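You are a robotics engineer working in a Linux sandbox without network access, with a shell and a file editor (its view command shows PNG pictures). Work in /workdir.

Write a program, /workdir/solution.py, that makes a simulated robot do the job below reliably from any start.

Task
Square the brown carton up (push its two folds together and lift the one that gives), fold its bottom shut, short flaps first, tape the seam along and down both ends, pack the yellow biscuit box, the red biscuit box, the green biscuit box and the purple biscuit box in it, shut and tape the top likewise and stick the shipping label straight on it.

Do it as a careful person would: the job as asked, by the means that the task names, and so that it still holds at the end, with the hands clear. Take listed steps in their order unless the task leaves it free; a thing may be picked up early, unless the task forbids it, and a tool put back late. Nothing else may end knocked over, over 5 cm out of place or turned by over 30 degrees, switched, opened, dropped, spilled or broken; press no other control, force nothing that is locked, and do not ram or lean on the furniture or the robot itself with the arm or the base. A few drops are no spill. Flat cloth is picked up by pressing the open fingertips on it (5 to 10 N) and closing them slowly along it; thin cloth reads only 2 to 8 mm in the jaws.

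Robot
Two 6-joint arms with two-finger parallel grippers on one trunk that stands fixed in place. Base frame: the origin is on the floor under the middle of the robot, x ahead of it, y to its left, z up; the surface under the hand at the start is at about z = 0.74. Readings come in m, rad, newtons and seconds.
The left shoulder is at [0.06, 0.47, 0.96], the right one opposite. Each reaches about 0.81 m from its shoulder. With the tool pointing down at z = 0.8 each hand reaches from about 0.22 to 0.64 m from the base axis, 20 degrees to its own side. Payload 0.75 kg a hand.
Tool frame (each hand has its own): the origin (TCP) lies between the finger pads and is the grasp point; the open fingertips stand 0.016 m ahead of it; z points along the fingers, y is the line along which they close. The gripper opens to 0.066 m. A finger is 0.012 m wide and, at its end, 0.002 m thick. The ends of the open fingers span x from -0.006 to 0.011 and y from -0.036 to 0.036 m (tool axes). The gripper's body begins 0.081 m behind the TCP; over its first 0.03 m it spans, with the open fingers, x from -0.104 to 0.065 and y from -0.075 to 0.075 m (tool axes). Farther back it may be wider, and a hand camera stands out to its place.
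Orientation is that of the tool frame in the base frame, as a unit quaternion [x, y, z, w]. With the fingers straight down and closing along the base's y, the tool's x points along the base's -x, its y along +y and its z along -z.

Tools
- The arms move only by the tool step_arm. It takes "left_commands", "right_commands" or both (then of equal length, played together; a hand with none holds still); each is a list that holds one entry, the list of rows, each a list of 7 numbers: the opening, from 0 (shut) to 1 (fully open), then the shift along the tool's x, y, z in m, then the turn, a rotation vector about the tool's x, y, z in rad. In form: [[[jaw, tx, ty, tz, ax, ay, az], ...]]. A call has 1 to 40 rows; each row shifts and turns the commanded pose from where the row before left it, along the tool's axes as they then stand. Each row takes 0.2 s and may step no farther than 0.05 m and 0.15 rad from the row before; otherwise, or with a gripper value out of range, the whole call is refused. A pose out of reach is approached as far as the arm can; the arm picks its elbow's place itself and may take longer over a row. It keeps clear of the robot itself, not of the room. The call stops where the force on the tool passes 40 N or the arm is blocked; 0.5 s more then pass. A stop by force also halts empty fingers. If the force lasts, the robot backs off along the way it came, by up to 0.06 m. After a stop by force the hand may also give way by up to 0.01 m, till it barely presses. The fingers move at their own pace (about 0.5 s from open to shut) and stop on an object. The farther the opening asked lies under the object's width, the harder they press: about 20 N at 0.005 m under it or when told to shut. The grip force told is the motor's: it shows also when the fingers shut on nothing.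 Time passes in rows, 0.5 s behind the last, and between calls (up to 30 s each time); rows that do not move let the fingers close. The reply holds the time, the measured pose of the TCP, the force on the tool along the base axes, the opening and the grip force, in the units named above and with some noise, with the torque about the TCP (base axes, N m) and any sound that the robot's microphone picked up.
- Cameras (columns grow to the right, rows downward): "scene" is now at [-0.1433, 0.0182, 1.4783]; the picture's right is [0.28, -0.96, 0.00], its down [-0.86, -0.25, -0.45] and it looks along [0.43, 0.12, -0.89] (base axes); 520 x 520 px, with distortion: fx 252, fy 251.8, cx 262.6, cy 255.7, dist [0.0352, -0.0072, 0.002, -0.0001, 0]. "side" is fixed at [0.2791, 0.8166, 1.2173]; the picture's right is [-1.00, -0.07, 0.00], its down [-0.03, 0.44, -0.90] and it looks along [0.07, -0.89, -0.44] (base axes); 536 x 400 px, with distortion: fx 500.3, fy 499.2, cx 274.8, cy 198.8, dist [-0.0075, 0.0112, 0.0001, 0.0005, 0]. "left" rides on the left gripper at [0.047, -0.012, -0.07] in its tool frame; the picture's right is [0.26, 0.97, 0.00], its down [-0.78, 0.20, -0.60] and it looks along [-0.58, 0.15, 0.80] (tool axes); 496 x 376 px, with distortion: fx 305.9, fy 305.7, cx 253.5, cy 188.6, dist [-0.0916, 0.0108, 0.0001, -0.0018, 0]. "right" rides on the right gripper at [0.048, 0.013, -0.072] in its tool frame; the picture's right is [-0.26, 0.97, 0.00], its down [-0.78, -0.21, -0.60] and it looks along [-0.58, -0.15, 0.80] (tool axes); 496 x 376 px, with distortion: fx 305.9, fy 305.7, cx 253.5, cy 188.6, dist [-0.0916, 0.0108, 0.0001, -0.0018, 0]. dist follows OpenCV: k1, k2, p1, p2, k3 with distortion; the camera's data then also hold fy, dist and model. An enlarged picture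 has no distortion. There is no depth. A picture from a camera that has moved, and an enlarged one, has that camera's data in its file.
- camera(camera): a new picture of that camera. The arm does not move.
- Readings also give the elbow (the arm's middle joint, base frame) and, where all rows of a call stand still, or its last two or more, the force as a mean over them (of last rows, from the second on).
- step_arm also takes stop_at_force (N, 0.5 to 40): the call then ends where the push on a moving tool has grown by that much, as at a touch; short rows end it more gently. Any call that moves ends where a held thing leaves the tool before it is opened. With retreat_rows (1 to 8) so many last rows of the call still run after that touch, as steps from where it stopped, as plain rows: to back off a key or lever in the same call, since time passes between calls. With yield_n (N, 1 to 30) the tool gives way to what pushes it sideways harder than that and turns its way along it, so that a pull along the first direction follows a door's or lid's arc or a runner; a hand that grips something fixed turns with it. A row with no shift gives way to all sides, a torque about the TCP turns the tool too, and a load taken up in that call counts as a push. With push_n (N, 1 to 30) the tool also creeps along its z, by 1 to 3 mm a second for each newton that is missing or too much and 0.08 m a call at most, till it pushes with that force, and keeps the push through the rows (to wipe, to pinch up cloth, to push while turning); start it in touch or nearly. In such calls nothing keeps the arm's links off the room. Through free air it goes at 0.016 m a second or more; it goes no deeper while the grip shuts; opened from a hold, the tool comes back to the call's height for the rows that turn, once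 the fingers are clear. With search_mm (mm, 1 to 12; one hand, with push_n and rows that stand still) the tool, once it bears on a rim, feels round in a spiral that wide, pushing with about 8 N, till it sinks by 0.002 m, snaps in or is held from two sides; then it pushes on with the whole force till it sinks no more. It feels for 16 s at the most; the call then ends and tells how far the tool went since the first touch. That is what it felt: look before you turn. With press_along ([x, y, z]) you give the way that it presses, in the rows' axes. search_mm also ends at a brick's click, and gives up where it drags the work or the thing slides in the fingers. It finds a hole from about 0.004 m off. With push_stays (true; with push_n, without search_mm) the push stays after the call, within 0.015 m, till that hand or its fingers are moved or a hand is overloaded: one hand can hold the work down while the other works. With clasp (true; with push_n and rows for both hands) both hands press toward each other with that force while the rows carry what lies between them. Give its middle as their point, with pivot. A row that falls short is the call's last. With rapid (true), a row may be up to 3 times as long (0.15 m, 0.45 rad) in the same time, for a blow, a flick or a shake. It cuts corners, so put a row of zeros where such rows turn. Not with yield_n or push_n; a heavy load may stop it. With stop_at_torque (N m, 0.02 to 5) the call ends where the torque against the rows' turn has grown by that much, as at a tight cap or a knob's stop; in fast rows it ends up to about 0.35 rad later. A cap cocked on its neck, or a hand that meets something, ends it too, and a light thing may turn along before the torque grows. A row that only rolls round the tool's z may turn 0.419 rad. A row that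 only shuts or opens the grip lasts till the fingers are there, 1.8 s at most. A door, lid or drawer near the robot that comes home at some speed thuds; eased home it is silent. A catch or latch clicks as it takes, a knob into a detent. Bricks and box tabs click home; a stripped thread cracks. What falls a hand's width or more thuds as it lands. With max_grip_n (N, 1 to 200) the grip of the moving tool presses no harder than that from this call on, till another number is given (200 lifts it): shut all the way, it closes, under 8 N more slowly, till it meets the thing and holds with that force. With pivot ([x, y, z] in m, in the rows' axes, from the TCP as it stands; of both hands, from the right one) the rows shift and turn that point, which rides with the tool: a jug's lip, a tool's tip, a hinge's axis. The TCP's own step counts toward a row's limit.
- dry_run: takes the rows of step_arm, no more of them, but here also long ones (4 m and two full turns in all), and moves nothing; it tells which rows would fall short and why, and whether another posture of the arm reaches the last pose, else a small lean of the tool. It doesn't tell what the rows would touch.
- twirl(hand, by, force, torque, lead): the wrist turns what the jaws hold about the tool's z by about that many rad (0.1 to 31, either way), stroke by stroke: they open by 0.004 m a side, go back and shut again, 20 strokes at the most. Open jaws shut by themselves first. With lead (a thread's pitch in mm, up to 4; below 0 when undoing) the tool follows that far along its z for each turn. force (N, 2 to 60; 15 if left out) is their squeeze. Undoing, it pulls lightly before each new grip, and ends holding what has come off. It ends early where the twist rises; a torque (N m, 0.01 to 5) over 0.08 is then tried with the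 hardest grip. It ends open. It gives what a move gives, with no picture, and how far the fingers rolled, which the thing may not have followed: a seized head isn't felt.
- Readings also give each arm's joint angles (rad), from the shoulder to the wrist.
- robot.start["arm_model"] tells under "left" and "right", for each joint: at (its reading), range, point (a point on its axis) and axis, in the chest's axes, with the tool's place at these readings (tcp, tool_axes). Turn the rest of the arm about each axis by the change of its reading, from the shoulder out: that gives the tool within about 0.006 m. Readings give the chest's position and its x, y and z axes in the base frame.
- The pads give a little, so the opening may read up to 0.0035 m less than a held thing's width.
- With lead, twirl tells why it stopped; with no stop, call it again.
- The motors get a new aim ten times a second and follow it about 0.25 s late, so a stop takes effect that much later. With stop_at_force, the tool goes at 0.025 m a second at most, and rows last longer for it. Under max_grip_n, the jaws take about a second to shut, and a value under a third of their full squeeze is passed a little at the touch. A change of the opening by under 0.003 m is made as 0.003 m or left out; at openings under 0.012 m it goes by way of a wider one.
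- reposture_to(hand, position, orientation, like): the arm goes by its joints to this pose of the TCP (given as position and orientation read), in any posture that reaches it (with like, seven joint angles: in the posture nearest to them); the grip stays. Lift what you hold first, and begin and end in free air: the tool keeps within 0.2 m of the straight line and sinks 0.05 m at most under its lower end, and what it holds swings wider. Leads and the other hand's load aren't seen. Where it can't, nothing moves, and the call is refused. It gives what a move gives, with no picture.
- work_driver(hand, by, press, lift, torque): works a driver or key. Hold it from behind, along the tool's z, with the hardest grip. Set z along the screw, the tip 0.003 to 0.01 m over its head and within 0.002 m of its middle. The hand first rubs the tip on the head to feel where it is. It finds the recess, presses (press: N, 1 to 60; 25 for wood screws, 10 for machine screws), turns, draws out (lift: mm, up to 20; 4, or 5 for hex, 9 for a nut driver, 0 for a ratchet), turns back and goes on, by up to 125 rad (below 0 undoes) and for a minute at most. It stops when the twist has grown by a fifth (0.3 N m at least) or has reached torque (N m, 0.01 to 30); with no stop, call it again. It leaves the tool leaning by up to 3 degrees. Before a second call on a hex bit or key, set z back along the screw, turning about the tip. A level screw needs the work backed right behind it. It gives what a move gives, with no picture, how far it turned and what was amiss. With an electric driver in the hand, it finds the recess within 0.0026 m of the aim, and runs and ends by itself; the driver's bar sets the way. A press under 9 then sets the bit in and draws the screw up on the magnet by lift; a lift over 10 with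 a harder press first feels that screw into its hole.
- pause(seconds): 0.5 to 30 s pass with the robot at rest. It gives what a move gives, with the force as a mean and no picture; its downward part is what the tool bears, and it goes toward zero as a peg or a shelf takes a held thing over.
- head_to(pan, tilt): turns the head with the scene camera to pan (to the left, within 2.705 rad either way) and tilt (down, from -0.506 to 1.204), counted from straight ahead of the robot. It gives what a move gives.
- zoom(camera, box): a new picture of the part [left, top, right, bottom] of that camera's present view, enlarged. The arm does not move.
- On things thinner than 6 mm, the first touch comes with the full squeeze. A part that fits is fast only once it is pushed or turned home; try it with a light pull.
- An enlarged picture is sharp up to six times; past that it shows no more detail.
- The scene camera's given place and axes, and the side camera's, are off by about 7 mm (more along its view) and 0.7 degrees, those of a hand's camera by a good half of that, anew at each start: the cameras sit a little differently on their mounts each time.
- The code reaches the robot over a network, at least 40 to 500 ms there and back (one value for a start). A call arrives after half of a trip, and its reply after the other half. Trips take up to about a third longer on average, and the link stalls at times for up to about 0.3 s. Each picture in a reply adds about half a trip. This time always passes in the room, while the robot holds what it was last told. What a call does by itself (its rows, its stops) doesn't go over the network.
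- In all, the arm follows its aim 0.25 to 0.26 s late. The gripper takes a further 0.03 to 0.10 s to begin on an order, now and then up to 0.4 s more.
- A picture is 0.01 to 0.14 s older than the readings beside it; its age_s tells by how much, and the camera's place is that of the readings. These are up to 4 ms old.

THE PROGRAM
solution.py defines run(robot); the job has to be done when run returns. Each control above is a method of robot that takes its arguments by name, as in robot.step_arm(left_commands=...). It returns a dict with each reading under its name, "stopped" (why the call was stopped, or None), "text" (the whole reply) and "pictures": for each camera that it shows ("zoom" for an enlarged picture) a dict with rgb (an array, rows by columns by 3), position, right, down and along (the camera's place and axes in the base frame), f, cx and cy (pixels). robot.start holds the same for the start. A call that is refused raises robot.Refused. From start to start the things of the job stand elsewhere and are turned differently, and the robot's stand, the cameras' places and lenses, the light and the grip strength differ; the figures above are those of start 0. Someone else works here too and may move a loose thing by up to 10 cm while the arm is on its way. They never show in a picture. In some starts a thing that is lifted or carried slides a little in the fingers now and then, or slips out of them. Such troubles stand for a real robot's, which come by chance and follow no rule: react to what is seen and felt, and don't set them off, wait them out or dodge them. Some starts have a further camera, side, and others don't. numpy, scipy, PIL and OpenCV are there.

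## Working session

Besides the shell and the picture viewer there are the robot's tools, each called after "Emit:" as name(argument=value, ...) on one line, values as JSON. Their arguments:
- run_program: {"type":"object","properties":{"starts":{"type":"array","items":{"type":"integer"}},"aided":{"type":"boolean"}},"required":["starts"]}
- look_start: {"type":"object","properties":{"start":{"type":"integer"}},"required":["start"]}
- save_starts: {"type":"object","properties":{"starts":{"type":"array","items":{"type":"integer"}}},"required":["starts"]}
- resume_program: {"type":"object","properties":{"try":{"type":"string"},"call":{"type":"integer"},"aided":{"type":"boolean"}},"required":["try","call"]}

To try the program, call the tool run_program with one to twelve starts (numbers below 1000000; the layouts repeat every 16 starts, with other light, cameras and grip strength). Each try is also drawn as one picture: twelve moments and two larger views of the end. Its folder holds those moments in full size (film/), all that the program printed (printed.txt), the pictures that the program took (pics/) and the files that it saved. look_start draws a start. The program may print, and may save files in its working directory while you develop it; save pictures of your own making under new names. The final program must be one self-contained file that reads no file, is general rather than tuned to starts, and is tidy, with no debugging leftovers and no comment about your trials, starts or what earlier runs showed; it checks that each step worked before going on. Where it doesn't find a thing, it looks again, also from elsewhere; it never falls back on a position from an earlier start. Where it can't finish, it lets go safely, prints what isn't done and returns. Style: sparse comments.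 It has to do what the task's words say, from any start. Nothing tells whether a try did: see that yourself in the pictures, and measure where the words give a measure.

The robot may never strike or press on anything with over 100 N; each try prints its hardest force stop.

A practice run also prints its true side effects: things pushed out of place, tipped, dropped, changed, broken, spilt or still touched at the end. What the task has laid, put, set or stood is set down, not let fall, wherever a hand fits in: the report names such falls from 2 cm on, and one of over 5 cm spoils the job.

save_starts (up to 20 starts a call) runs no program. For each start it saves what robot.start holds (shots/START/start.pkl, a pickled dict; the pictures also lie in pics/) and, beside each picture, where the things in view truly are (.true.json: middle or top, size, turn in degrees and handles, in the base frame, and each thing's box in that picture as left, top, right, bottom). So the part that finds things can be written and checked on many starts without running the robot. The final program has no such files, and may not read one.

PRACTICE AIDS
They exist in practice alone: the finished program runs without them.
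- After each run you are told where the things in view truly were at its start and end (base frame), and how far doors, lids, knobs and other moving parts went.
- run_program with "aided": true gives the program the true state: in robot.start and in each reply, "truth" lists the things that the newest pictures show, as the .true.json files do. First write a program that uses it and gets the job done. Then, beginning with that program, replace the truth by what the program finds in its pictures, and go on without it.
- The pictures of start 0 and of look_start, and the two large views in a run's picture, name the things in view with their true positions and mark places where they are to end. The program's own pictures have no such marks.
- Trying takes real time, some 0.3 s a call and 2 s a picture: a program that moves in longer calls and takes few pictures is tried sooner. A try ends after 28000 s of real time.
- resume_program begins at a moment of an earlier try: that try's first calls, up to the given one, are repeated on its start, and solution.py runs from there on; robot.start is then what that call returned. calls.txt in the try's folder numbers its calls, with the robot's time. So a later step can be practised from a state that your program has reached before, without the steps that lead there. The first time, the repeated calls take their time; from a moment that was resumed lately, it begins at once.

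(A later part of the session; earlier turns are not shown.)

```bash
cd /workdir && cat src/core.py
```

```text
import copy
import math
from contextlib import suppress
from functools import cache, cached_property
from itertools import islice, product
from math import acos, atan2, degrees, hypot, pi

import cv2
import numpy as np
from scipy.optimize import least_squares
from scipy.spatial.transform import Rotation as Rot

TABLE = 0.74
TIP = 0.016
HANDS = ("left", "right")
SIGNS = (("left", 1), ("right", -1))
OTHER = {"left": "right", "right": "left"}
X, Y, Z = np.eye(3)
IDENTITY = np.eye(4)
# The carton: half its inner length and width, the height of its walls and of its flaps.
LONG, WIDE, WALL, FLAP = 0.1, 0.067, 0.091, 0.068
BISCUITS = ("yellow", "red", "green", "purple")
BOX = np.array([0.08, 0.05, 0.033])
ROLLER = np.array([0.2345, -0.0335, 0])


class Failed(Exception):
    pass


def unit(v):
    v = np.asarray(v, float)
    return v / np.linalg.norm(v)


def turn(axis, deg):
    return rotation(np.radians(deg) * axis)


def rotation(vector):
    return cv2.Rodrigues(np.array(vector, float))[0]


def wrap(deg, period=360.0):
    return (deg + period / 2) % period - period / 2


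def steps(first, last, step):
    return np.arange(first, last + step / 2, step)


def ranked(cost, *options):
    return sorted(product(*options), key=lambda choice: cost(*choice))


def frame(R=None, p=(0, 0, 0)):
    T = IDENTITY.copy()
    if R is not None:
        T[:3, :3] = R
    T[:3, 3] = p
    return T


def inv(T):
    return frame(T[:3, :3].T, -T[:3, :3].T @ T[:3, 3])


def at(T, p):
    return np.asarray(p, float) @ T[:3, :3].T + T[:3, 3]


def shifted(T, d):
    return frame(T[:3, :3], T[:3, 3] + d)


def sin(deg):
    return math.sin(math.radians(deg))


def cos(deg):
    return math.cos(math.radians(deg))


def flat(x, y, z, yaw):
    return frame(turn(Z, yaw), [x, y, z])


def yaw_of(T):
    return np.degrees(np.arctan2(T[1, 0], T[0, 0]))


def place_of(T):
    return [*T[:2, 3], yaw_of(T)]


def rotvec(R):
    return cv2.Rodrigues(np.ascontiguousarray(R))[0].ravel()


def aim(z, y):
    """Tool axes with the fingers along z, closing along y."""
    z = unit(z)
    y = unit(np.asarray(y, float) - z * (z @ y))
    return np.column_stack([np.cross(y, z), y, z])


def tip_at(p, R, side=0.0):
    """Tool pose that puts the fingertips at p."""
    return frame(R, np.asarray(p, float) - R @ [0, side, TIP])


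def blend(A, B, s):
    R = A[:3, :3] @ rotation(s * rotvec(A[:3, :3].T @ B[:3, :3]))
    return frame(R, A[:3, 3] + s * (B[:3, 3] - A[:3, 3]))


DOWN = aim(-Z, Y)
PARK = {"left": frame(DOWN, [0.27, 0.5, 1.06]), "right": frame(DOWN, [0.27, -0.52, 1.06])}
SHOULDER = {"left": np.array([0.06, 0.47, 0.96]), "right": np.array([0.06, -0.47, 0.96])}
UPPER, FORE, WRIST, CROOK = np.hypot(0.3, 0.06), 0.3, 0.1997, np.arctan2(0.06, 0.3)
STIFFNESS = np.array([85, 250, 220, 65, 130, 10])
LIMITS = np.array([[-3.054, 3.054], [-1.815, 1.221], [0.035, 3.106], [-3.054, 3.054], [-1.832, 2.199], [-3.054, 3.054]])
# How each arm truly differs from what its readings assume: at its base, in its joints' zeros and at its tool.
FAULTLESS = np.eye(4), np.zeros(6), np.eye(4)
FAULTS = dict.fromkeys(HANDS, FAULTLESS)


def postures(hand, T):
    """The sets of six joint angles that give a tool pose, limits aside."""
    s = 1.0 if hand == "right" else -1.0
    base, zero, tool = FAULTS[hand]
    T = inv(base) @ T @ inv(tool)
    x, y, z = (T[:3, 3] - WRIST * T[:3, 2] - SHOULDER[hand]).tolist()
    head, r, d = atan2(y, x), hypot(x, y), hypot(x, y, z)
    if not abs(UPPER - FORE) < d < UPPER + FORE:
        return []
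    lean = atan2(r, z) - acos((UPPER ** 2 + d * d - FORE ** 2) / (2 * UPPER * d))
    down, out = UPPER * cos(degrees(lean)) - z, r - UPPER * sin(degrees(lean))
    axes = np.array([[-down * x, -down * y, -out * r], [-y * FORE, x * FORE, 0], [out * x, out * y, -down * r]]) / (r * FORE)
    M = (axes @ T[:3, :3]).tolist()
    bend, a, b = acos(max(-1, min(1, M[2][2]))), atan2(M[1][2], M[0][2]), atan2(M[2][1], -M[2][0])
    arm = s * head, lean - CROOK, atan2(down, out) + pi / 2 - lean + CROOK
    return list(wrap(np.array([(*arm, s * a, bend, s * b), (*arm, s * (a + pi), -bend, s * (b + pi))]) - zero, 2 * pi))


def joints_for(hand, T, near):
    """The posture for T that follows on from near, or None."""
    options = [near + wrap(q - near, 2 * np.pi) for q in postures(hand, T)]
    return min(options, key=lambda q: np.abs(q - near)[3:].sum(), default=None)


def pose_for(hand, q, faults=None):
    s = 1.0 if hand == "right" else -1.0
    base, zero, tool = faults or FAULTS[hand]
    head, lean, elbow, roll, pitch, spin = np.degrees(q + zero) * [s, 1, 1, s, 1, s]
    upper = turn(Z, head) @ turn(Y, lean)
    fore = upper @ turn(Y, elbow)
    R = fore @ turn(Z, roll) @ turn(Y, pitch) @ turn(Z, spin)
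    return base @ frame(R, SHOULDER[hand] + upper @ [0.06, 0, 0.3] + FORE * fore[:, 2] + WRIST * R[:, 2]) @ tool


def yielding(hand, q, force):
    """How far the joints' aim has to lead for the fingertips to push with this force."""
    tips = [at(pose_for(hand, q + d), [0, 0, TIP]) for d in np.vstack([np.zeros(6), 1e-4 * np.eye(6)])]
    return (np.array(tips[1:]) - tips[0]) @ force / (1e-4 * STIFFNESS)


def slack(q):
    return -1.0 if q is None else min((q - LIMITS[:, 0]).min(), (LIMITS[:, 1] - q).min())


def between(A, B, step=0.02, swing=0.1):
    n = max(np.linalg.norm(B[:3, 3] - A[:3, 3]) / step, np.linalg.norm(rotvec(A[:3, :3].T @ B[:3, :3])) / swing)
    n = max(1, int(np.ceil(n - 1e-6)))
    return [blend(A, B, (k + 1) / n) for k in range(n)]


def margin(hand, path, q):
    """How far a path stays from the joint limits and a straight wrist, and its last posture."""
    worst = 1.0
    for A, B in zip(path[:1] + path, path):
        for T in between(A, B, 0.03, 0.15):
            last, q = q, joints_for(hand, T, q)
            if q is None or worst < 0:
                return -1.0, last
            worst = min(worst, slack(q), abs(q[4]) - 0.12, 0.6 - np.abs(q - last).max())
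    return worst, q


def best_posture(hand, path):
    """The posture to begin a path in, and the margin that it keeps."""
    rated = [(margin(hand, path, q)[0], q) for q in postures(hand, path[0])]
    return max(rated, key=lambda r: min(r[0], 0.25) - 0.02 * abs(r[1][3]), default=(-1.0, None))


class Arm:
    """One arm's aim, and the lead that its command needs to overcome joint friction."""

    def __init__(self, hand):
        self.hand, self.jaw = hand, 1.0
        self.band = np.array([[-6, -18, -4, -6, -5, -6], [6, 6, 12, 6, 4, 6]]) * 1e-3

    def rebase(self, pose, q, told=None):
        self.goal, self.cmd = pose, told
        self.q, self.lead, self.push = q, np.zeros(6), np.zeros(3)

    def command(self, T, q=None, push=None):
        q = joints_for(self.hand, T, self.q) if q is None else q
        self.lead = np.clip(self.lead + 6 * (q - self.q), *self.band)
        self.push = self.push if push is None else push
        lead = self.lead + (yielding(self.hand, q, self.push) if self.push.any() else 0)
        last, self.goal, self.q, self.cmd = self.cmd, T, q, pose_for(self.hand, q + lead, FAULTLESS)
        D = inv(last) @ self.cmd
        over = max(np.linalg.norm(D[:3, 3]) / 0.0495, np.linalg.norm(rotvec(D[:3, :3])) / 0.1485)
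        if over > 1:
            self.cmd = blend(last, self.cmd, 1 / over)
            D = inv(last) @ self.cmd
        return [float(v) for v in (self.jaw, *D[:3, 3], *rotvec(D[:3, :3]))]

    def learn(self, measured, retry):
        miss = wrap(self.q - joints_for(self.hand, measured, self.q), 2 * np.pi)
        for j, e in enumerate(np.clip(miss, -0.02, 0.02)):
            for side in (0, 1):
                if abs(self.lead[j] - self.band[side, j]) < 5e-4:
                    self.band[side, j] += e * (0.9 if retry else 0.4)
                    self.band[1 - side, j] += 0.25 * e
                    break
            if self.band[1, j] - self.band[0, j] < 0.004:
                self.band[:, j] = self.band[:, j].mean() + np.array([-0.002, 0.002])
            if retry and abs(e) > (0.0012 if j < 3 else 0.003):
                self.lead[j] = self.band[int(e > 0), j]


class Rig:
    """The two arms, commanded by poses in the base frame."""

    floor = -0.6

    def __init__(self, robot):
        self.robot = robot
        self.reply, self.sounds = robot.start, ""
        self.room, self.in_the_way = {"deck": DECK}, set()
        self.load = {h: [] for h in HANDS}
        self.arms = {h: Arm(h) for h in HANDS}
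        FAULTS.update(dict.fromkeys(HANDS, FAULTLESS))
        self.rebase(*HANDS)

    def told(self, hand):
        return frame(Rot.from_quat(self.reply[hand + "_orientation"]).as_matrix(), self.reply[hand + "_position"])

    def pose(self, hand):
        q = self.joints(hand)
        return self.told(hand) @ inv(pose_for(hand, q, FAULTLESS)) @ pose_for(hand, q)

    def tip(self, hand):
        return at(self.pose(hand), [0, 0, TIP])

    def goal(self, hand):
        return self.arms[hand].goal

    def lag(self, hand):
        return at(self.goal(hand), [0, 0, TIP]) - self.tip(hand)

    def step(self, **commands):
        self.reply = self.robot.step_arm(**commands)
        self.sounds += "".join(line for line in self.reply["text"].split("\n") if line.startswith("heard"))

    def listen(self):
        """What has been heard since the last time."""
        sounds, self.sounds = self.sounds, ""
        return sounds

    def pause(self, seconds):
        self.reply = self.robot.pause(seconds=seconds)

    def joints(self, hand):
        return np.delete(np.array(self.reply[hand + "_joint angles"]), 2)

    def opening(self, hand):
        return self.reply[hand + "_opening"]

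    def check_grip(self, hand, what, least, most):
        if not least <= self.opening(hand) <= most:
            raise Failed(f"the {what} is not in the {hand} hand")

    def move(self, left=None, right=None, speed=0.2, spin=0.65, jaw=None, push=None, rest=0):
        """Play both hands through their poses together; jaw and push map a hand to its new opening and force."""
        paths = {h: list(np.reshape(p, (-1, 4, 4))) for h, p in zip(HANDS, (left, right)) if p is not None}
        for h, width in (jaw or {}).items():
            self.arms[h].jaw = width
        for h in [*(jaw or {}), *(push or {})]:
            paths.setdefault(h, [self.goal(h)])
        steps = {h: [self.goal(h)] for h in paths}
        for i in range(max(map(len, paths.values()))):
            ends = {h: (steps[h][-1], p[min(i, len(p) - 1)]) for h, p in paths.items()}
            n = max(max(np.linalg.norm(B[:3, 3] - A[:3, 3]) / min(0.2 * speed, 0.042),
                        np.linalg.norm(rotvec(A[:3, :3].T @ B[:3, :3])) / min(0.2 * spin, 0.135))
                    for A, B in ends.values())
            n = max(1, int(np.ceil(n - 1e-6)))
            for h, (A, B) in ends.items():
                steps[h] += [blend(A, B, (k + 1) / n) for k in range(n)]
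        pushes = {h: (self.arms[h].push, np.array((push or {}).get(h, self.arms[h].push), float)) for h in steps}
        rise = max(int(np.linalg.norm(b - a) / 4) + 1 for a, b in pushes.values())
        steps = {h: s[1:] + s[-1:] * (rise + 1 - len(s)) for h, s in steps.items()}
        pushes = {h: list(np.linspace(a, b, len(steps[h]) + 1)[1:]) + [b] * rest for h, (a, b) in pushes.items()}
        self.play({h: s + s[-1:] * rest for h, s in steps.items()}, pushes)

    def play(self, steps, pushes):
        for h, s in steps.items():
            q = self.arms[h].q
            for T in s:
                q = joints_for(h, T, q)
                if slack(q) < 0:
                    raise Failed(f"the {h} hand cannot reach {np.round(T[:3, 3], 2)}")
        for first in range(0, len(next(iter(steps.values()))), 40):
            rows = {h + "_commands": [[self.arms[h].command(T, push=f) for T, f in list(zip(s, pushes[h]))[first:first + 40]]]
                    for h, s in steps.items()}
            self.step(**rows)
            why = self.halted(steps)
            if why or max(np.linalg.norm(self.lag(h)) for h in steps) > 0.075:
                self.rebase(*(HANDS if self.reply["stopped"] else steps))
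                raise Failed(why or "a hand was held back")

    def go(self, hand, path=None, **options):
        for name in ("jaw", "push"):
            if name in options:
                options[name] = {hand: options[name]}
        self.move(**{hand: path}, **options)

    def enter(self, hand, path):
        """Through free air to the first pose of a path, in a posture that can follow all of it."""
        path = list(np.reshape(path, (-1, 4, 4)))
        arm = self.arms[hand]
        rated = [(margin(hand, path, q)[0], q) for q in postures(hand, path[0])]
        rated = sorted((r for r in rated if r[0] > 0), key=lambda r: 0.03 * np.abs(r[1] - arm.q).max() - min(r[0], 0.15))
        if not rated:
            raise Failed(f"the {hand} hand cannot follow its way from {np.round(path[0][:3, 3], 2)}")
        self.travel(hand, rated[0][1])

    def travel(self, hand, end):
        arm = self.arms[hand]
        shape = np.vstack([hand_points(frame(), max(arm.jaw, self.opening(hand) / 0.066)), *(b.points() for b in self.load[hand])])
        for _ in range(3):
            way = free_way(hand, arm.q, end, shape, [*self.room.values(), *self.blocks(OTHER[hand])])
            for first in range(0, len(way), 40):
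                rows = [arm.command(pose_for(hand, q), q) for q in way[first:first + 40]]
                self.step(**{hand + "_commands": [rows]})
                if self.halted([hand]) or np.abs(self.joints(hand) - arm.q).max() > 0.4:
                    break
            else:
                return
            self.rebase(*(HANDS if self.reply["stopped"] else [hand]))
        raise Failed(f"the {hand} arm did not get to {np.round(pose_for(hand, end)[:3, 3], 2)}")

    def parked(self, hand):
        return np.allclose(self.goal(hand), PARK[hand], atol=0.05)

    def park(self, *hands):
        for hand in hands or HANDS:
            if not self.parked(hand):
                self.enter(hand, PARK[hand])

    def fits(self, block):
        """Announce where the carton is about to be."""
        self.room["carton"] = block

    def blocks(self, hand):
        """The room that a hand takes up, with its forearm and its load."""
        arm = self.arms[hand]
        return [*carried(arm.goal, HAND + self.load[hand]), forearm(hand, arm.q)]

    def halted(self, hands):
        """Why the last call did not end as planned, or None."""
        short = [h for h in hands if f"{h} hand out of reach" in self.reply["text"]]
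        return self.reply["stopped"] or (f"the {short[0]} hand fell short" if short else None)

    def rebase(self, *hands):
        """Make the measured poses the commanded ones, here as on the robot."""
        for h in hands:
            self.arms[h].rebase(self.pose(h), self.joints(h), self.told(h))

    def settle(self, *hands, within=0.0012, tries=3):
        """In free air, trim the command until the hands stand where they were aimed."""
        for n in range(tries + 1):
            off = [h for h in hands if np.linalg.norm(self.lag(h)) > within]
            if not off or n == tries:
                break
            for h in off:
                self.arms[h].learn(self.pose(h), retry=True)
            self.move(**{h: self.goal(h) for h in off}, rest=1)

    def place(self, left=None, right=None, within=0.0012, **options):
        self.move(left, right, rest=1, **options)
        self.settle(*[h for h, p in zip(HANDS, (left, right)) if p is not None], within=within)
```

```bash
cd /workdir && cat src/sight.py
```

```text
LABEL_TOP, GUN_HEIGHT = TABLE + 0.075, TABLE + 0.029
LABEL = (0.09, 0.06, 0.0004)
ROLL = np.array([0.1295, 0.0273, 0])
PINCH = np.array([0.002, 0, 0.011])
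GUN_PIECES = ("gun handle", "gun roll", "gun nose")
OPEN, SHUT = (0, 0, 0, 0), (90, 90, 90, 90)
PLATE = [Block(frame(None, [-0.0317, 0, 0.828]), [0.4176, 1.206, 0.01], "dark"),
         Block(frame(None, [-0.2064, 0, 0.836]), [0.0848, 0.0848, 0.006], "white", True)]
STANDS = [Block(frame(None, [-0.01, y, 0.88]), [0.2, 0.2, 0.09]) for y in (-0.52, 0.52)] + [Block(frame(None, [-0.2, 0, 1]), [0.04, 0.04, 0.33])]
FINGERTIPS = [b for s in (1, -1) for b in (
    Block(frame(None, [0.004, s * 0.0338, TIP - 0.002]), [0.01, 0.0015, 0.004], "dark"),
    part(frame(aim([0.337, -s * 0.087, 1], Y), [-0.001, s * 0.033, TIP]), [0.002, s * 0.0005, -0.016], [0.004, 0.001, 0.028], "dark"),
    part(frame(aim([-0.243, -s * 0.36, 1], Y), [0.009, s * 0.0345, TIP]), [-0.002, -s * 0.0005, -0.016], [0.004, 0.001, 0.028], "dark"))]


def lying_frame(F, angle):
    """The carton's middle when it lies on a long wall whose middle is F."""
    return F @ frame(np.column_stack([Y, Z, X]), [0, -WIDE * cos(angle), 0.003 + WIDE * sin(angle)])


def lying_parts(x, y, yaw, angle, bottom=OPEN):
    """The lying carton; its bottom, once shut, faces away from the robot."""
    return carton_parts(lying_frame(flat(x, y, TABLE, yaw), angle), angle, OPEN, bottom)


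def standing_parts(C, angle=90, flaps=OPEN):
    """The carton under C, the middle of its upper creases; flaps go far, right, near, left."""
    below = OPEN if C[2, 3] > TABLE + WALL + FLAP / 2 else SHUT
    return carton_parts(C @ frame(turn(Z, 90), [0, 0, -WALL / 2]), angle, below, flaps)


def gun_parts(G):
    return [part(G, [0.001, 0, 0], [0.12, 0.022, 0.026], "red"), part(G, ROLL, [0.1075, 0.1075, 0.0487], "tape", True),
            part(G, ROLL, [0.072, 0.072, 0.051], "red", True), part(G, ROLLER, [0.024, 0.024, 0.05], "dark", True),
            part(G, [0.145, -0.012, -0.0275], [0.2, 0.07, 0.003])]


def gun_blocks(G):
    return [part(G, [0.01, 0, 0], [0.14, 0.024, 0.03]), part(G, ROLL, [0.108, 0.108, 0.058], drum=True), part(G, [0.19, -0.015, 0], [0.114, 0.062, 0.058])]


def feeder_parts(x, y, yaw):
    L = flat(x, y, LABEL_TOP, yaw)
    return [Block(L, LABEL, "white"), part(L, [0.038, 0, -0.038], [0.118, 0.118, 0.074], "dark")]


def board_parts(x, y, yaw):
    return [part(flat(x, y, TABLE, yaw) @ frame(turn(Y, 17)), [0.002, 0, 0.154], [0.004, 0.412, 0.308], "white")]


def table_grey(rgb):
    c = rgb.reshape(-1, 3) + 1.0
    return np.median(c[(np.abs(np.log(c / c[:, 1:2])).max(1) < 0.22) & (c[:, 1] > 70)], 0)


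def plane(z):
    return np.stack(np.meshgrid(np.arange(0.1, 0.8, 0.004), np.arange(-0.6, 0.6, 0.004), z, indexing="ij"), -1)[:, :, 0]


class Sight:
    """Finds things by laying models of them on the pictures, and keeps the rig's room up to date."""

    def __init__(self, rig):
        self.rig, self.robot = rig, rig.robot
        self.fix, self.grey, self.mount, self.seen, self.last = np.eye(4), {}, {}, {}, {}
        self.rated = {h: inv(rig.told(h)) @ View(self.robot.start["pictures"][h]).T for h in HANDS}

    def zoom(self, P, size):
        """The scene camera's enlarged view of everything within size of P."""
        whole = View(self.whole, self.fix)
        half = min(size * whole.K[0, 0] / at(inv(whole.T), P)[2], len(whole.rgb) / 2)
        corner = np.clip(whole.project(P) - half, 0, len(whole.rgb) - 2 * half)
        box = [int(v) for v in (*corner, *corner + int(2 * half))]
        return View(self.robot.zoom(camera="scene", box=box)["pictures"]["zoom"], self.fix, self.grey["scene"])

    def overview(self):
        return self.zoom([0.42, -0.03, TABLE], 0.5)

    def screens(self, *but):
        """What may hide a thing: the robot and the other things."""
        arms = [b for h in HANDS for b in carried(self.rig.pose(h), HAND) + [forearm(h, self.rig.joints(h))]]
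        return [DECK, PLATE[0], *arms, *(b for name, parts in self.seen.items() if name not in but for b in parts)]

    def align_head(self):
        """Correct the scene camera's place by the robot's own base plate."""
        self.fix = np.eye(4)
        self.robot.head_to(pan=0.0, tilt=1.0)
        self.whole = self.robot.camera(camera="scene")["pictures"]["scene"]
        whole = View(self.whole)
        self.grey["scene"] = table_grey(128 * whole.sample(whole.project(plane(TABLE)[35:125, 75:225])))
        views = [self.zoom(P, 0.22) for P in ([0.1, 0.45, 0.833], [0.1, -0.45, 0.833], [-0.22, 0.13, 0.833], [-0.22, -0.13, 0.833])]
        x, share = fit(views + [self.overview(), View(self.whole, grey=self.grey["scene"])], lambda *p: carried(motion(whole.eye, *p), PLATE), [0] * 6, [0.007] * 3 + [0.7] * 3, STANDS)
        if share > 0.5:
            self.fix = inv(whole.T) @ inv(motion(whole.eye, *x)) @ whole.T

    def unhidden(self, view, P, *but):
        """Which of the points no known thing hides."""
        screens = [Block(b.T, 2 * b.half + 0.008, drum=b.drum) for b in self.screens(*but)]
        depth = view.cast(screens, view.project(P).reshape(-1, 2))[1].reshape(P.shape[:-1])
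        return depth > at(inv(view.T), P)[..., 2]

    def spots(self, name, view, colours, z, size, yaws=(0,), count=3):
        """Where a patch of these colours and this size may lie at height z, as x, y and yaw, likeliest first."""
        P = plane(z)
        rgb = view.sample(view.project(P))
        like = cv2.morphologyEx(np.max([likeness(rgb, c) for c in colours], 0), cv2.MORPH_CLOSE, np.ones((3, 3)))
        like = (like - 0.4) * self.unhidden(view, P, name)
        around = np.stack(np.meshgrid(*[np.arange(-55, 56) * 0.004] * 2, indexing="ij"), -1)
        outside = [(np.abs(around @ turn(Z, yaw)[:2, :2]) - np.divide(size, 2)).max(2) for yaw in yaws]
        score = np.array([cv2.filter2D(like, -1, (d < 0) * 2.0 - (d < 0.016)) for d in outside])
        found = []
        for _ in range(count):
            k, i, j = np.unravel_index(score.argmax(), score.shape)
            found.append((*P[i, j, :2], yaws[k]))
            score[:, np.linalg.norm(P - P[i, j], axis=2) < 0.05] = -np.inf
        return found

    def find(self, name, model, guess, doubt, size, elsewhere, good=0.55):
        """The parameters of a thing's model: near guess, else near the guesses that elsewhere makes of other views."""
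        def middle(x):
            return np.mean([b.T[:3, 3] for b in model(*x)], 0)

        def search(view, guesses):
            return max((fit([view], model, x, doubt, screens) for x in guesses), key=lambda r: r[1])

        def sightings():
            if known:
                yield search(self.zoom(middle(guess), size), known)
            view = self.overview()
            x, _ = search(view, elsewhere(view))
            view = self.zoom(middle(x), size)
            yield search(view, [x])
            yield search(view, elsewhere(view))
            for view in self.peer(middle(guess) if known else np.array([0.42, 0, TABLE])):
                yield search(view, known + elsewhere(view))

        screens, known, best = self.screens(name), [] if guess is None else [guess], (None, 0.0)
        for x, share in sightings():
            self.note(name, x, share)
            best = max(best, (x, share), key=lambda r: r[1])
            if share >= good:
                break
        if best[1] < 0.7 * good:
            raise Failed(f"the {name} was not found")
        self.seen[name], self.last[name] = model(*best[0]), best[0]
        return best[0]

    def glance(self, hand, P, toward=-Z, within=40):
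        """A view of P through an idle hand's camera, if it can get there."""
        for q in self.lookouts(hand, P, 1, toward, within):
            self.rig.go(hand, jaw=1.0)
            shot = self.shoot(hand, q)
            self.rig.park(hand)
            yield self.hand_view(hand, shot)

    def peer(self, P):
        for hand in sorted(self.mount, key=lambda h: np.linalg.norm(P - SHOULDER[h])):
            if self.rig.parked(hand) and not self.rig.load[hand]:
                yield from self.glance(hand, P)

    def confirm(self, name, within=0.006):
        """Fail if a thing is plainly no longer where it was seen."""
        parts, screens = self.seen[name], self.screens(name)
        middle = np.mean([b.T[:3, 3] for b in parts], 0)
        view = self.zoom(middle, 0.11 if name in BISCUITS else 0.22)
        x, share = fit([view], lambda x, y, yaw: carried(motion(middle, x, y, 0, 0, 0, yaw), parts), [0] * 3, [0.005, 0.005, 3], screens)
        colours = view.outline(parts, screens)[4]
        self.note("confirm " + name, x, share, (colours[:, 0] != colours[:, 1]).sum())
        if (colours[:, 0] != colours[:, 1]).sum() > 25 and (share < 0.3 or np.hypot(*x[:2]) > within):
            raise Failed(f"the {name} has been moved")

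    def note(self, *what):
        pass

    def carton(self, model, guess, doubt, z, elsewhere=None):
        def around(_):
            return [[guess[0] + dx, guess[1] + dy, guess[2] + yaw, *guess[3:]]
                    for dx in np.linspace(-0.08, 0.08, 5) for dy in np.linspace(-0.08, 0.08, 5) for yaw in (-12, 0, 12)]

        x = self.find("carton", model, guess, doubt, 0.22, elsewhere or around)
        T = flat(*x[:2], z, x[2])
        P = at(inv(T), np.vstack([b.points() for b in self.seen["carton"]]))
        self.rig.room["carton"] = part(T, (P.min(0) + P.max(0)) / 2, np.ptp(P, axis=0))
        return T, x[3:]

    def unsquared(self, F, angle=None):
        """The lying carton, flat or opened by any angle."""
        def elsewhere(view):
            places = self.spots("carton", view, ["card"], TABLE + 0.008, (0.227, 0.334), range(-60, 61, 4), 2)
            opened = [] if F is None else [(F[0, 3], F[1, 3] + dy, yaw_of(F), a) for dy in steps(-0.12, 0.06, 0.03) for a in (20, 40, 60, 80)]
            return [(x - WIDE * sin(yaw), y + WIDE * cos(yaw), yaw, 2) for x, y, yaw in places] + opened

        guess = None if F is None else [*place_of(F), angle or 2]
        F, (angle,) = self.carton(lying_parts, guess, (0.01, 0.01, 3, 8 if angle else 3), TABLE, elsewhere)
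        return F, 2.0 if angle < 3.5 else angle

    def lying(self, F, angle, bottom=OPEN, doubt=10):
        """The lying carton: the middle of its lower wall, and the angle of its end walls."""
        F, (angle,) = self.carton(lambda *p: lying_parts(*p, bottom), [*place_of(F), angle], (0.012, 0.012, 4, doubt), TABLE)
        return F, angle

    def standing(self, C, flaps, doubt=8):
        """The standing carton: the middle of its upper creases, and how far its upper flaps are folded."""
        C, x = self.carton(lambda x, y, yaw, angle, *flaps: standing_parts(flat(x, y, C[2, 3], yaw), angle, flaps),
                           [*place_of(C), 90, *flaps], [0.012, 0.012, 4, 2] + [doubt] * 4, C[2, 3])
        return C, x[1:]

    def biscuit(self, name):
        """A biscuit box on the table as a block, whichever face it rests on."""
        def model(x, y, yaw, face):
            size = BOX[[[0, 1, 2], [0, 2, 1], [1, 2, 0]][round(face)]]
            return [Block(flat(x, y, TABLE + size[2] / 2, yaw), size, name)]

        def elsewhere(view):
            places = self.spots(name, view, [name], TABLE + 0.02, (0.085, 0.055), range(0, 180, 15), 2)
            return [(x, y, yaw + more, face) for x, y, yaw in places for more in (0, -30, 30, 90) for face in range(3)]

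        self.find(name, model, self.last.get(name), (0.008, 0.008, 12, 0.001), 0.11, elsewhere)
        self.rig.room[name] = self.seen[name][0]
        return self.seen[name][0]

    def gun(self):
        def lying(x, y, yaw):
            return flat(x, y, GUN_HEIGHT, yaw) @ frame(None, -ROLL)

        def elsewhere(view):
            places = self.spots("gun", view, ["tape", "red"], GUN_HEIGHT + 0.01, (0.1, 0.1), count=2)
            return [(x, y, yaw) for x, y, _ in places for yaw in range(-60, 61, 20)]

        G = lying(*self.find("gun", lambda *p: gun_parts(lying(*p)), self.last.get("gun"), (0.01, 0.01, 8), 0.2, elsewhere))
        self.rig.room.update(zip(GUN_PIECES, gun_blocks(G)))
        return G

    def held_gun(self, grip):
        """The tool's pose in the frame of the gun that it holds, starting from the last such pose."""
        tool = self.rig.pose("right")

        def gun(swing, pry, twist, x, y, z):
            return tool @ motion(PINCH, 0, 0, 0, 0, swing, 0) @ motion(PINCH, 0, 0, 0, pry, 0, twist) @ inv(grip) @ frame(None, [x, y, z])

        view = self.zoom(at(tool @ inv(grip), [0.11, 0, 0]), 0.2)
        screens = [b for b in self.screens("gun") if not np.allclose(b.T, tool @ HAND[0].T)]
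        x, share = fit([view], lambda *p: gun_parts(gun(*p)), [0] * 6, [8, 3, 3, 0.005, 0.0015, 0.0015], screens)
        self.note("held", x, share)
        return inv(gun(*x)) @ tool if share > 0.3 else grip

    def untaped(self, C):
        """Which of the seam and its two ends show bare card; tape is much less blue."""
        def bare(view, line):
            rgb = view.sample(view.project(at(C, np.array(line)[:, None] + np.outer([-0.014, -0.007, 0.007, 0.014, -0.05, -0.04, 0.04, 0.05], X))))
            blue = rgb[..., 2] / (rgb[..., 0] + 0.01)
            lane = np.median(blue[:, :4], 1) / np.percentile(blue[:, 4:], 30)
            self.note("tape", view, at(C, line), lane)
            return ((lane > 0.88) & (lane < 1.25)).any()

        gaps = ["seam"] * int(bare(self.zoom(C[:3, 3], 0.14), [[0, y, 0.003] for y in steps(-0.09, 0.09, 0.01)]))
        for hand, s in SIGNS:
            wall = [[0, s * (LONG + 0.003), z] for z in steps(-0.03, -0.01, 0.005)]
            gaps += [f"{hand} end" for view in self.glance(hand, at(C, wall[0]), unit(-s * C[:3, 1] - 0.6 * Z), 22) if bare(view, wall)]
        return gaps

    def contents(self, C):
        """The boxes whose colour shows through the carton's opening."""
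        view = self.zoom(C[:3, 3], 0.14)
        rgb = view.sample(view.project(at(C, [[[x, y, 0] for x in steps(-0.06, 0.06, 0.004)] for y in steps(-0.095, 0.095, 0.004)])))
        self.note("contents", [round(likeness(rgb, name).sum()) for name in BISCUITS])
        return {name for name in BISCUITS if likeness(rgb, name).sum() > 35}

    def label(self):
        def elsewhere(view):
            return self.spots("feeder", view, ["white"], LABEL_TOP, LABEL[:2], range(-45, 46, 5), 4)

        self.find("feeder", feeder_parts, self.last.get("feeder"), (0.006, 0.006, 5), 0.12, elsewhere)
        self.rig.room.update(zip(("label", "feeder"), self.seen["feeder"]))
        return self.rig.room["label"].T

    def on_feeder(self):
        L = self.seen["feeder"][0].T
        view = self.zoom(L[:3, 3], 0.12)
        return likeness(view.sample(view.project(at(L, [[[x, y, 0] for x in steps(0, 0.04, 0.004)] for y in steps(-0.025, 0.025, 0.005)]))), "white").mean() > 0.3

    def loose_label(self, L, doubt):
        """The label's middle near L, keeping its height and slope."""
        def shift(*p):
            return motion(L[:3, 3], *p[:2], 0, 0, 0, p[2]) @ L

        return shift(*self.find("label", lambda *p: [Block(shift(*p), LABEL, "white")], [0, 0, 0], doubt, 0.11, lambda _: [[0, 0, 0]], 0.35))

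    def surroundings(self):
        """Enter the instruction board and the things of other jobs in the room."""
        def elsewhere(_):
            return [(x, y, 0) for x in (0.61, 0.67) for y in np.linspace(-0.25, 0.15, 5)]

        self.find("board", board_parts, None, (0.02, 0.03, 3), 0.3, elsewhere, 0.3)
        self.rig.room["board"] = part(self.seen["board"][0].T, [0.01, 0, 0], [0.024, 0.42, 0.31])
        view, P = self.overview(), plane(TABLE)
        coloured = (np.ptp(view.sample(view.project(P)), axis=2) > 0.2) & self.unhidden(view, P)
        other = cv2.erode(coloured.astype(np.uint8), np.ones((3, 3))) > 0
        edge = P[other & (P[..., 1] > 0.1) & (P[..., 0] < 0.55), 1].min(initial=0.6) - 0.006
        self.rig.room["low things"] = Block(flat(0.38, edge + 0.3, TABLE + 0.015, 0), [0.4, 0.6, 0.03])
        self.rig.room["tall things"] = Block(flat(0.5, edge + 0.5, TABLE + 0.07, 0), [0.6, 0.6, 0.14])

    def shoot(self, hand, q):
        self.rig.travel(hand, q)
        self.rig.go(hand, self.rig.goal(hand), rest=2)
        return self.rig.joints(hand), self.robot.camera(camera=hand)["pictures"][hand]

    def hand_view(self, hand, shot, faults=None):
        q, pic = shot
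        fix = inv(pose_for(hand, q, FAULTLESS) @ self.rated[hand]) @ pose_for(hand, q, faults) @ self.mount[hand]
        return View(pic, fix, self.grey[hand])

    def lookouts(self, hand, target, count=12, toward=-Z, within=66):
        """Varied postures in free air from which the hand's camera sees target, looking roughly in one direction."""
        rng, ray, found = np.random.default_rng(1), self.rated[hand][:3, :3] @ unit([0, -0.25, 1]), []
        for R in Rot.random(20000, rng).as_matrix():
            if R @ ray @ toward > cos(within) and (R[2, 0] < -0.5 or (count - len(found)) % 2):
                T = frame(R, target - R @ (rng.uniform(0.24, 0.36) * ray + self.rated[hand][:3, 3]))
                P = hand_points(T, 1)
                found += [q for q in postures(hand, T) if slack(q) > 0.2 and abs(q[4]) > 0.3 and abs(q[3]) < 1.9 and P[:, 2].min() > LABEL_TOP + 0.03
                          and gap(np.vstack([P, forearm(hand, q).points()]), self.rig.room.values()) > 0.04][:1]
                if len(found) == count:
                    break
        while found:
            yield found.pop(int(np.argmin([np.abs(q - self.rig.arms[hand].q).max() for q in found])))

    def align_hand(self, hand, shots, things, middle):
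        """Work out the arm's true geometry from its camera's pictures of its fingertips and of known things."""
        self.grey[hand] = table_grey(np.array([pic["rgb"][::4, ::4] for _, pic in shots]))
        fingers = View(dict(shots[0][1], rgb=np.median([pic["rgb"] for _, pic in shots], 0)), grey=self.grey[hand])
        tool = fingers.T @ inv(self.rated[hand])
        shift, _ = max((fit([fingers], lambda *p: carried(tool @ frame(None, p), FINGERTIPS), depth * self.rated[hand][:3, 2], [0.004] * 3)
                        for depth in (-0.016, -0.008, 0, 0.008, 0.016)), key=lambda r: r[1])
        doubt = np.r_[[0.003] * 3, [0.45] * 3, np.radians([1, 1, 1, 2, 2, 2]), [0.002] * 3, [0.3] * 3]

        def geometry(p):
            p = p * doubt
            return (motion(SHOULDER[hand], *p[:6]), p[6:12], frame(None, p[12:15])), motion(TIP * Z, *-shift, *p[15:]) @ self.rated[hand]

        def misfit(p):
            faults, mount = geometry(p)
            errors = [tool @ pose_for(hand, q, faults) @ mount @ inv(camera) for q, tool, camera in sightings]
            return np.r_[np.ravel([((at(E, middle) - middle) / 0.0012, rotvec(E[:3, :3]) / 0.005) for E in errors]), p]

        p = np.zeros(len(doubt))
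        for spread in (1.0, 0.4):
            faults, self.mount[hand] = geometry(p)
            sightings = []
            for q, pic in shots:
                view = self.hand_view(hand, (q, pic), faults)
                T = view.T @ inv(self.mount[hand])
                screens = [DECK] + [part(T, [0.003, s * 0.045, -0.025], [0.03, 0.024, 0.08]) for s in (1, -1)]
                x, share = fit([view], lambda *m: carried(inv(motion(T[:3, 3], *m)), things), [0] * 6, spread * np.repeat([0.008, 2.5], 3), screens)
                if share > 0.6:
                    sightings.append((q, T @ inv(pose_for(hand, q, faults)), motion(T[:3, 3], *x) @ view.T))
            result = least_squares(misfit, p, loss="soft_l1", f_scale=2)
            p = result.x
            self.note(hand, len(sightings), np.std(result.fun[:-len(p)]), 1000 * shift, p)
        FAULTS[hand], self.mount[hand] = geometry(p)
        return len(sightings) >= 5


class Foresight(Sight):
    """Sees what is expected."""

    def __init__(self, rig, sight):
        self.rig, self.seen, self.last = rig, dict(sight.seen), copy.deepcopy(sight.last)

    def find(self, name, model, guess, *how):
        self.seen[name] = model(*guess)
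        return np.array(guess)

    def held_gun(self, grip):
        return grip

    def untaped(self, C):
        return []

    def confirm(self, name, within=0):
        pass
```

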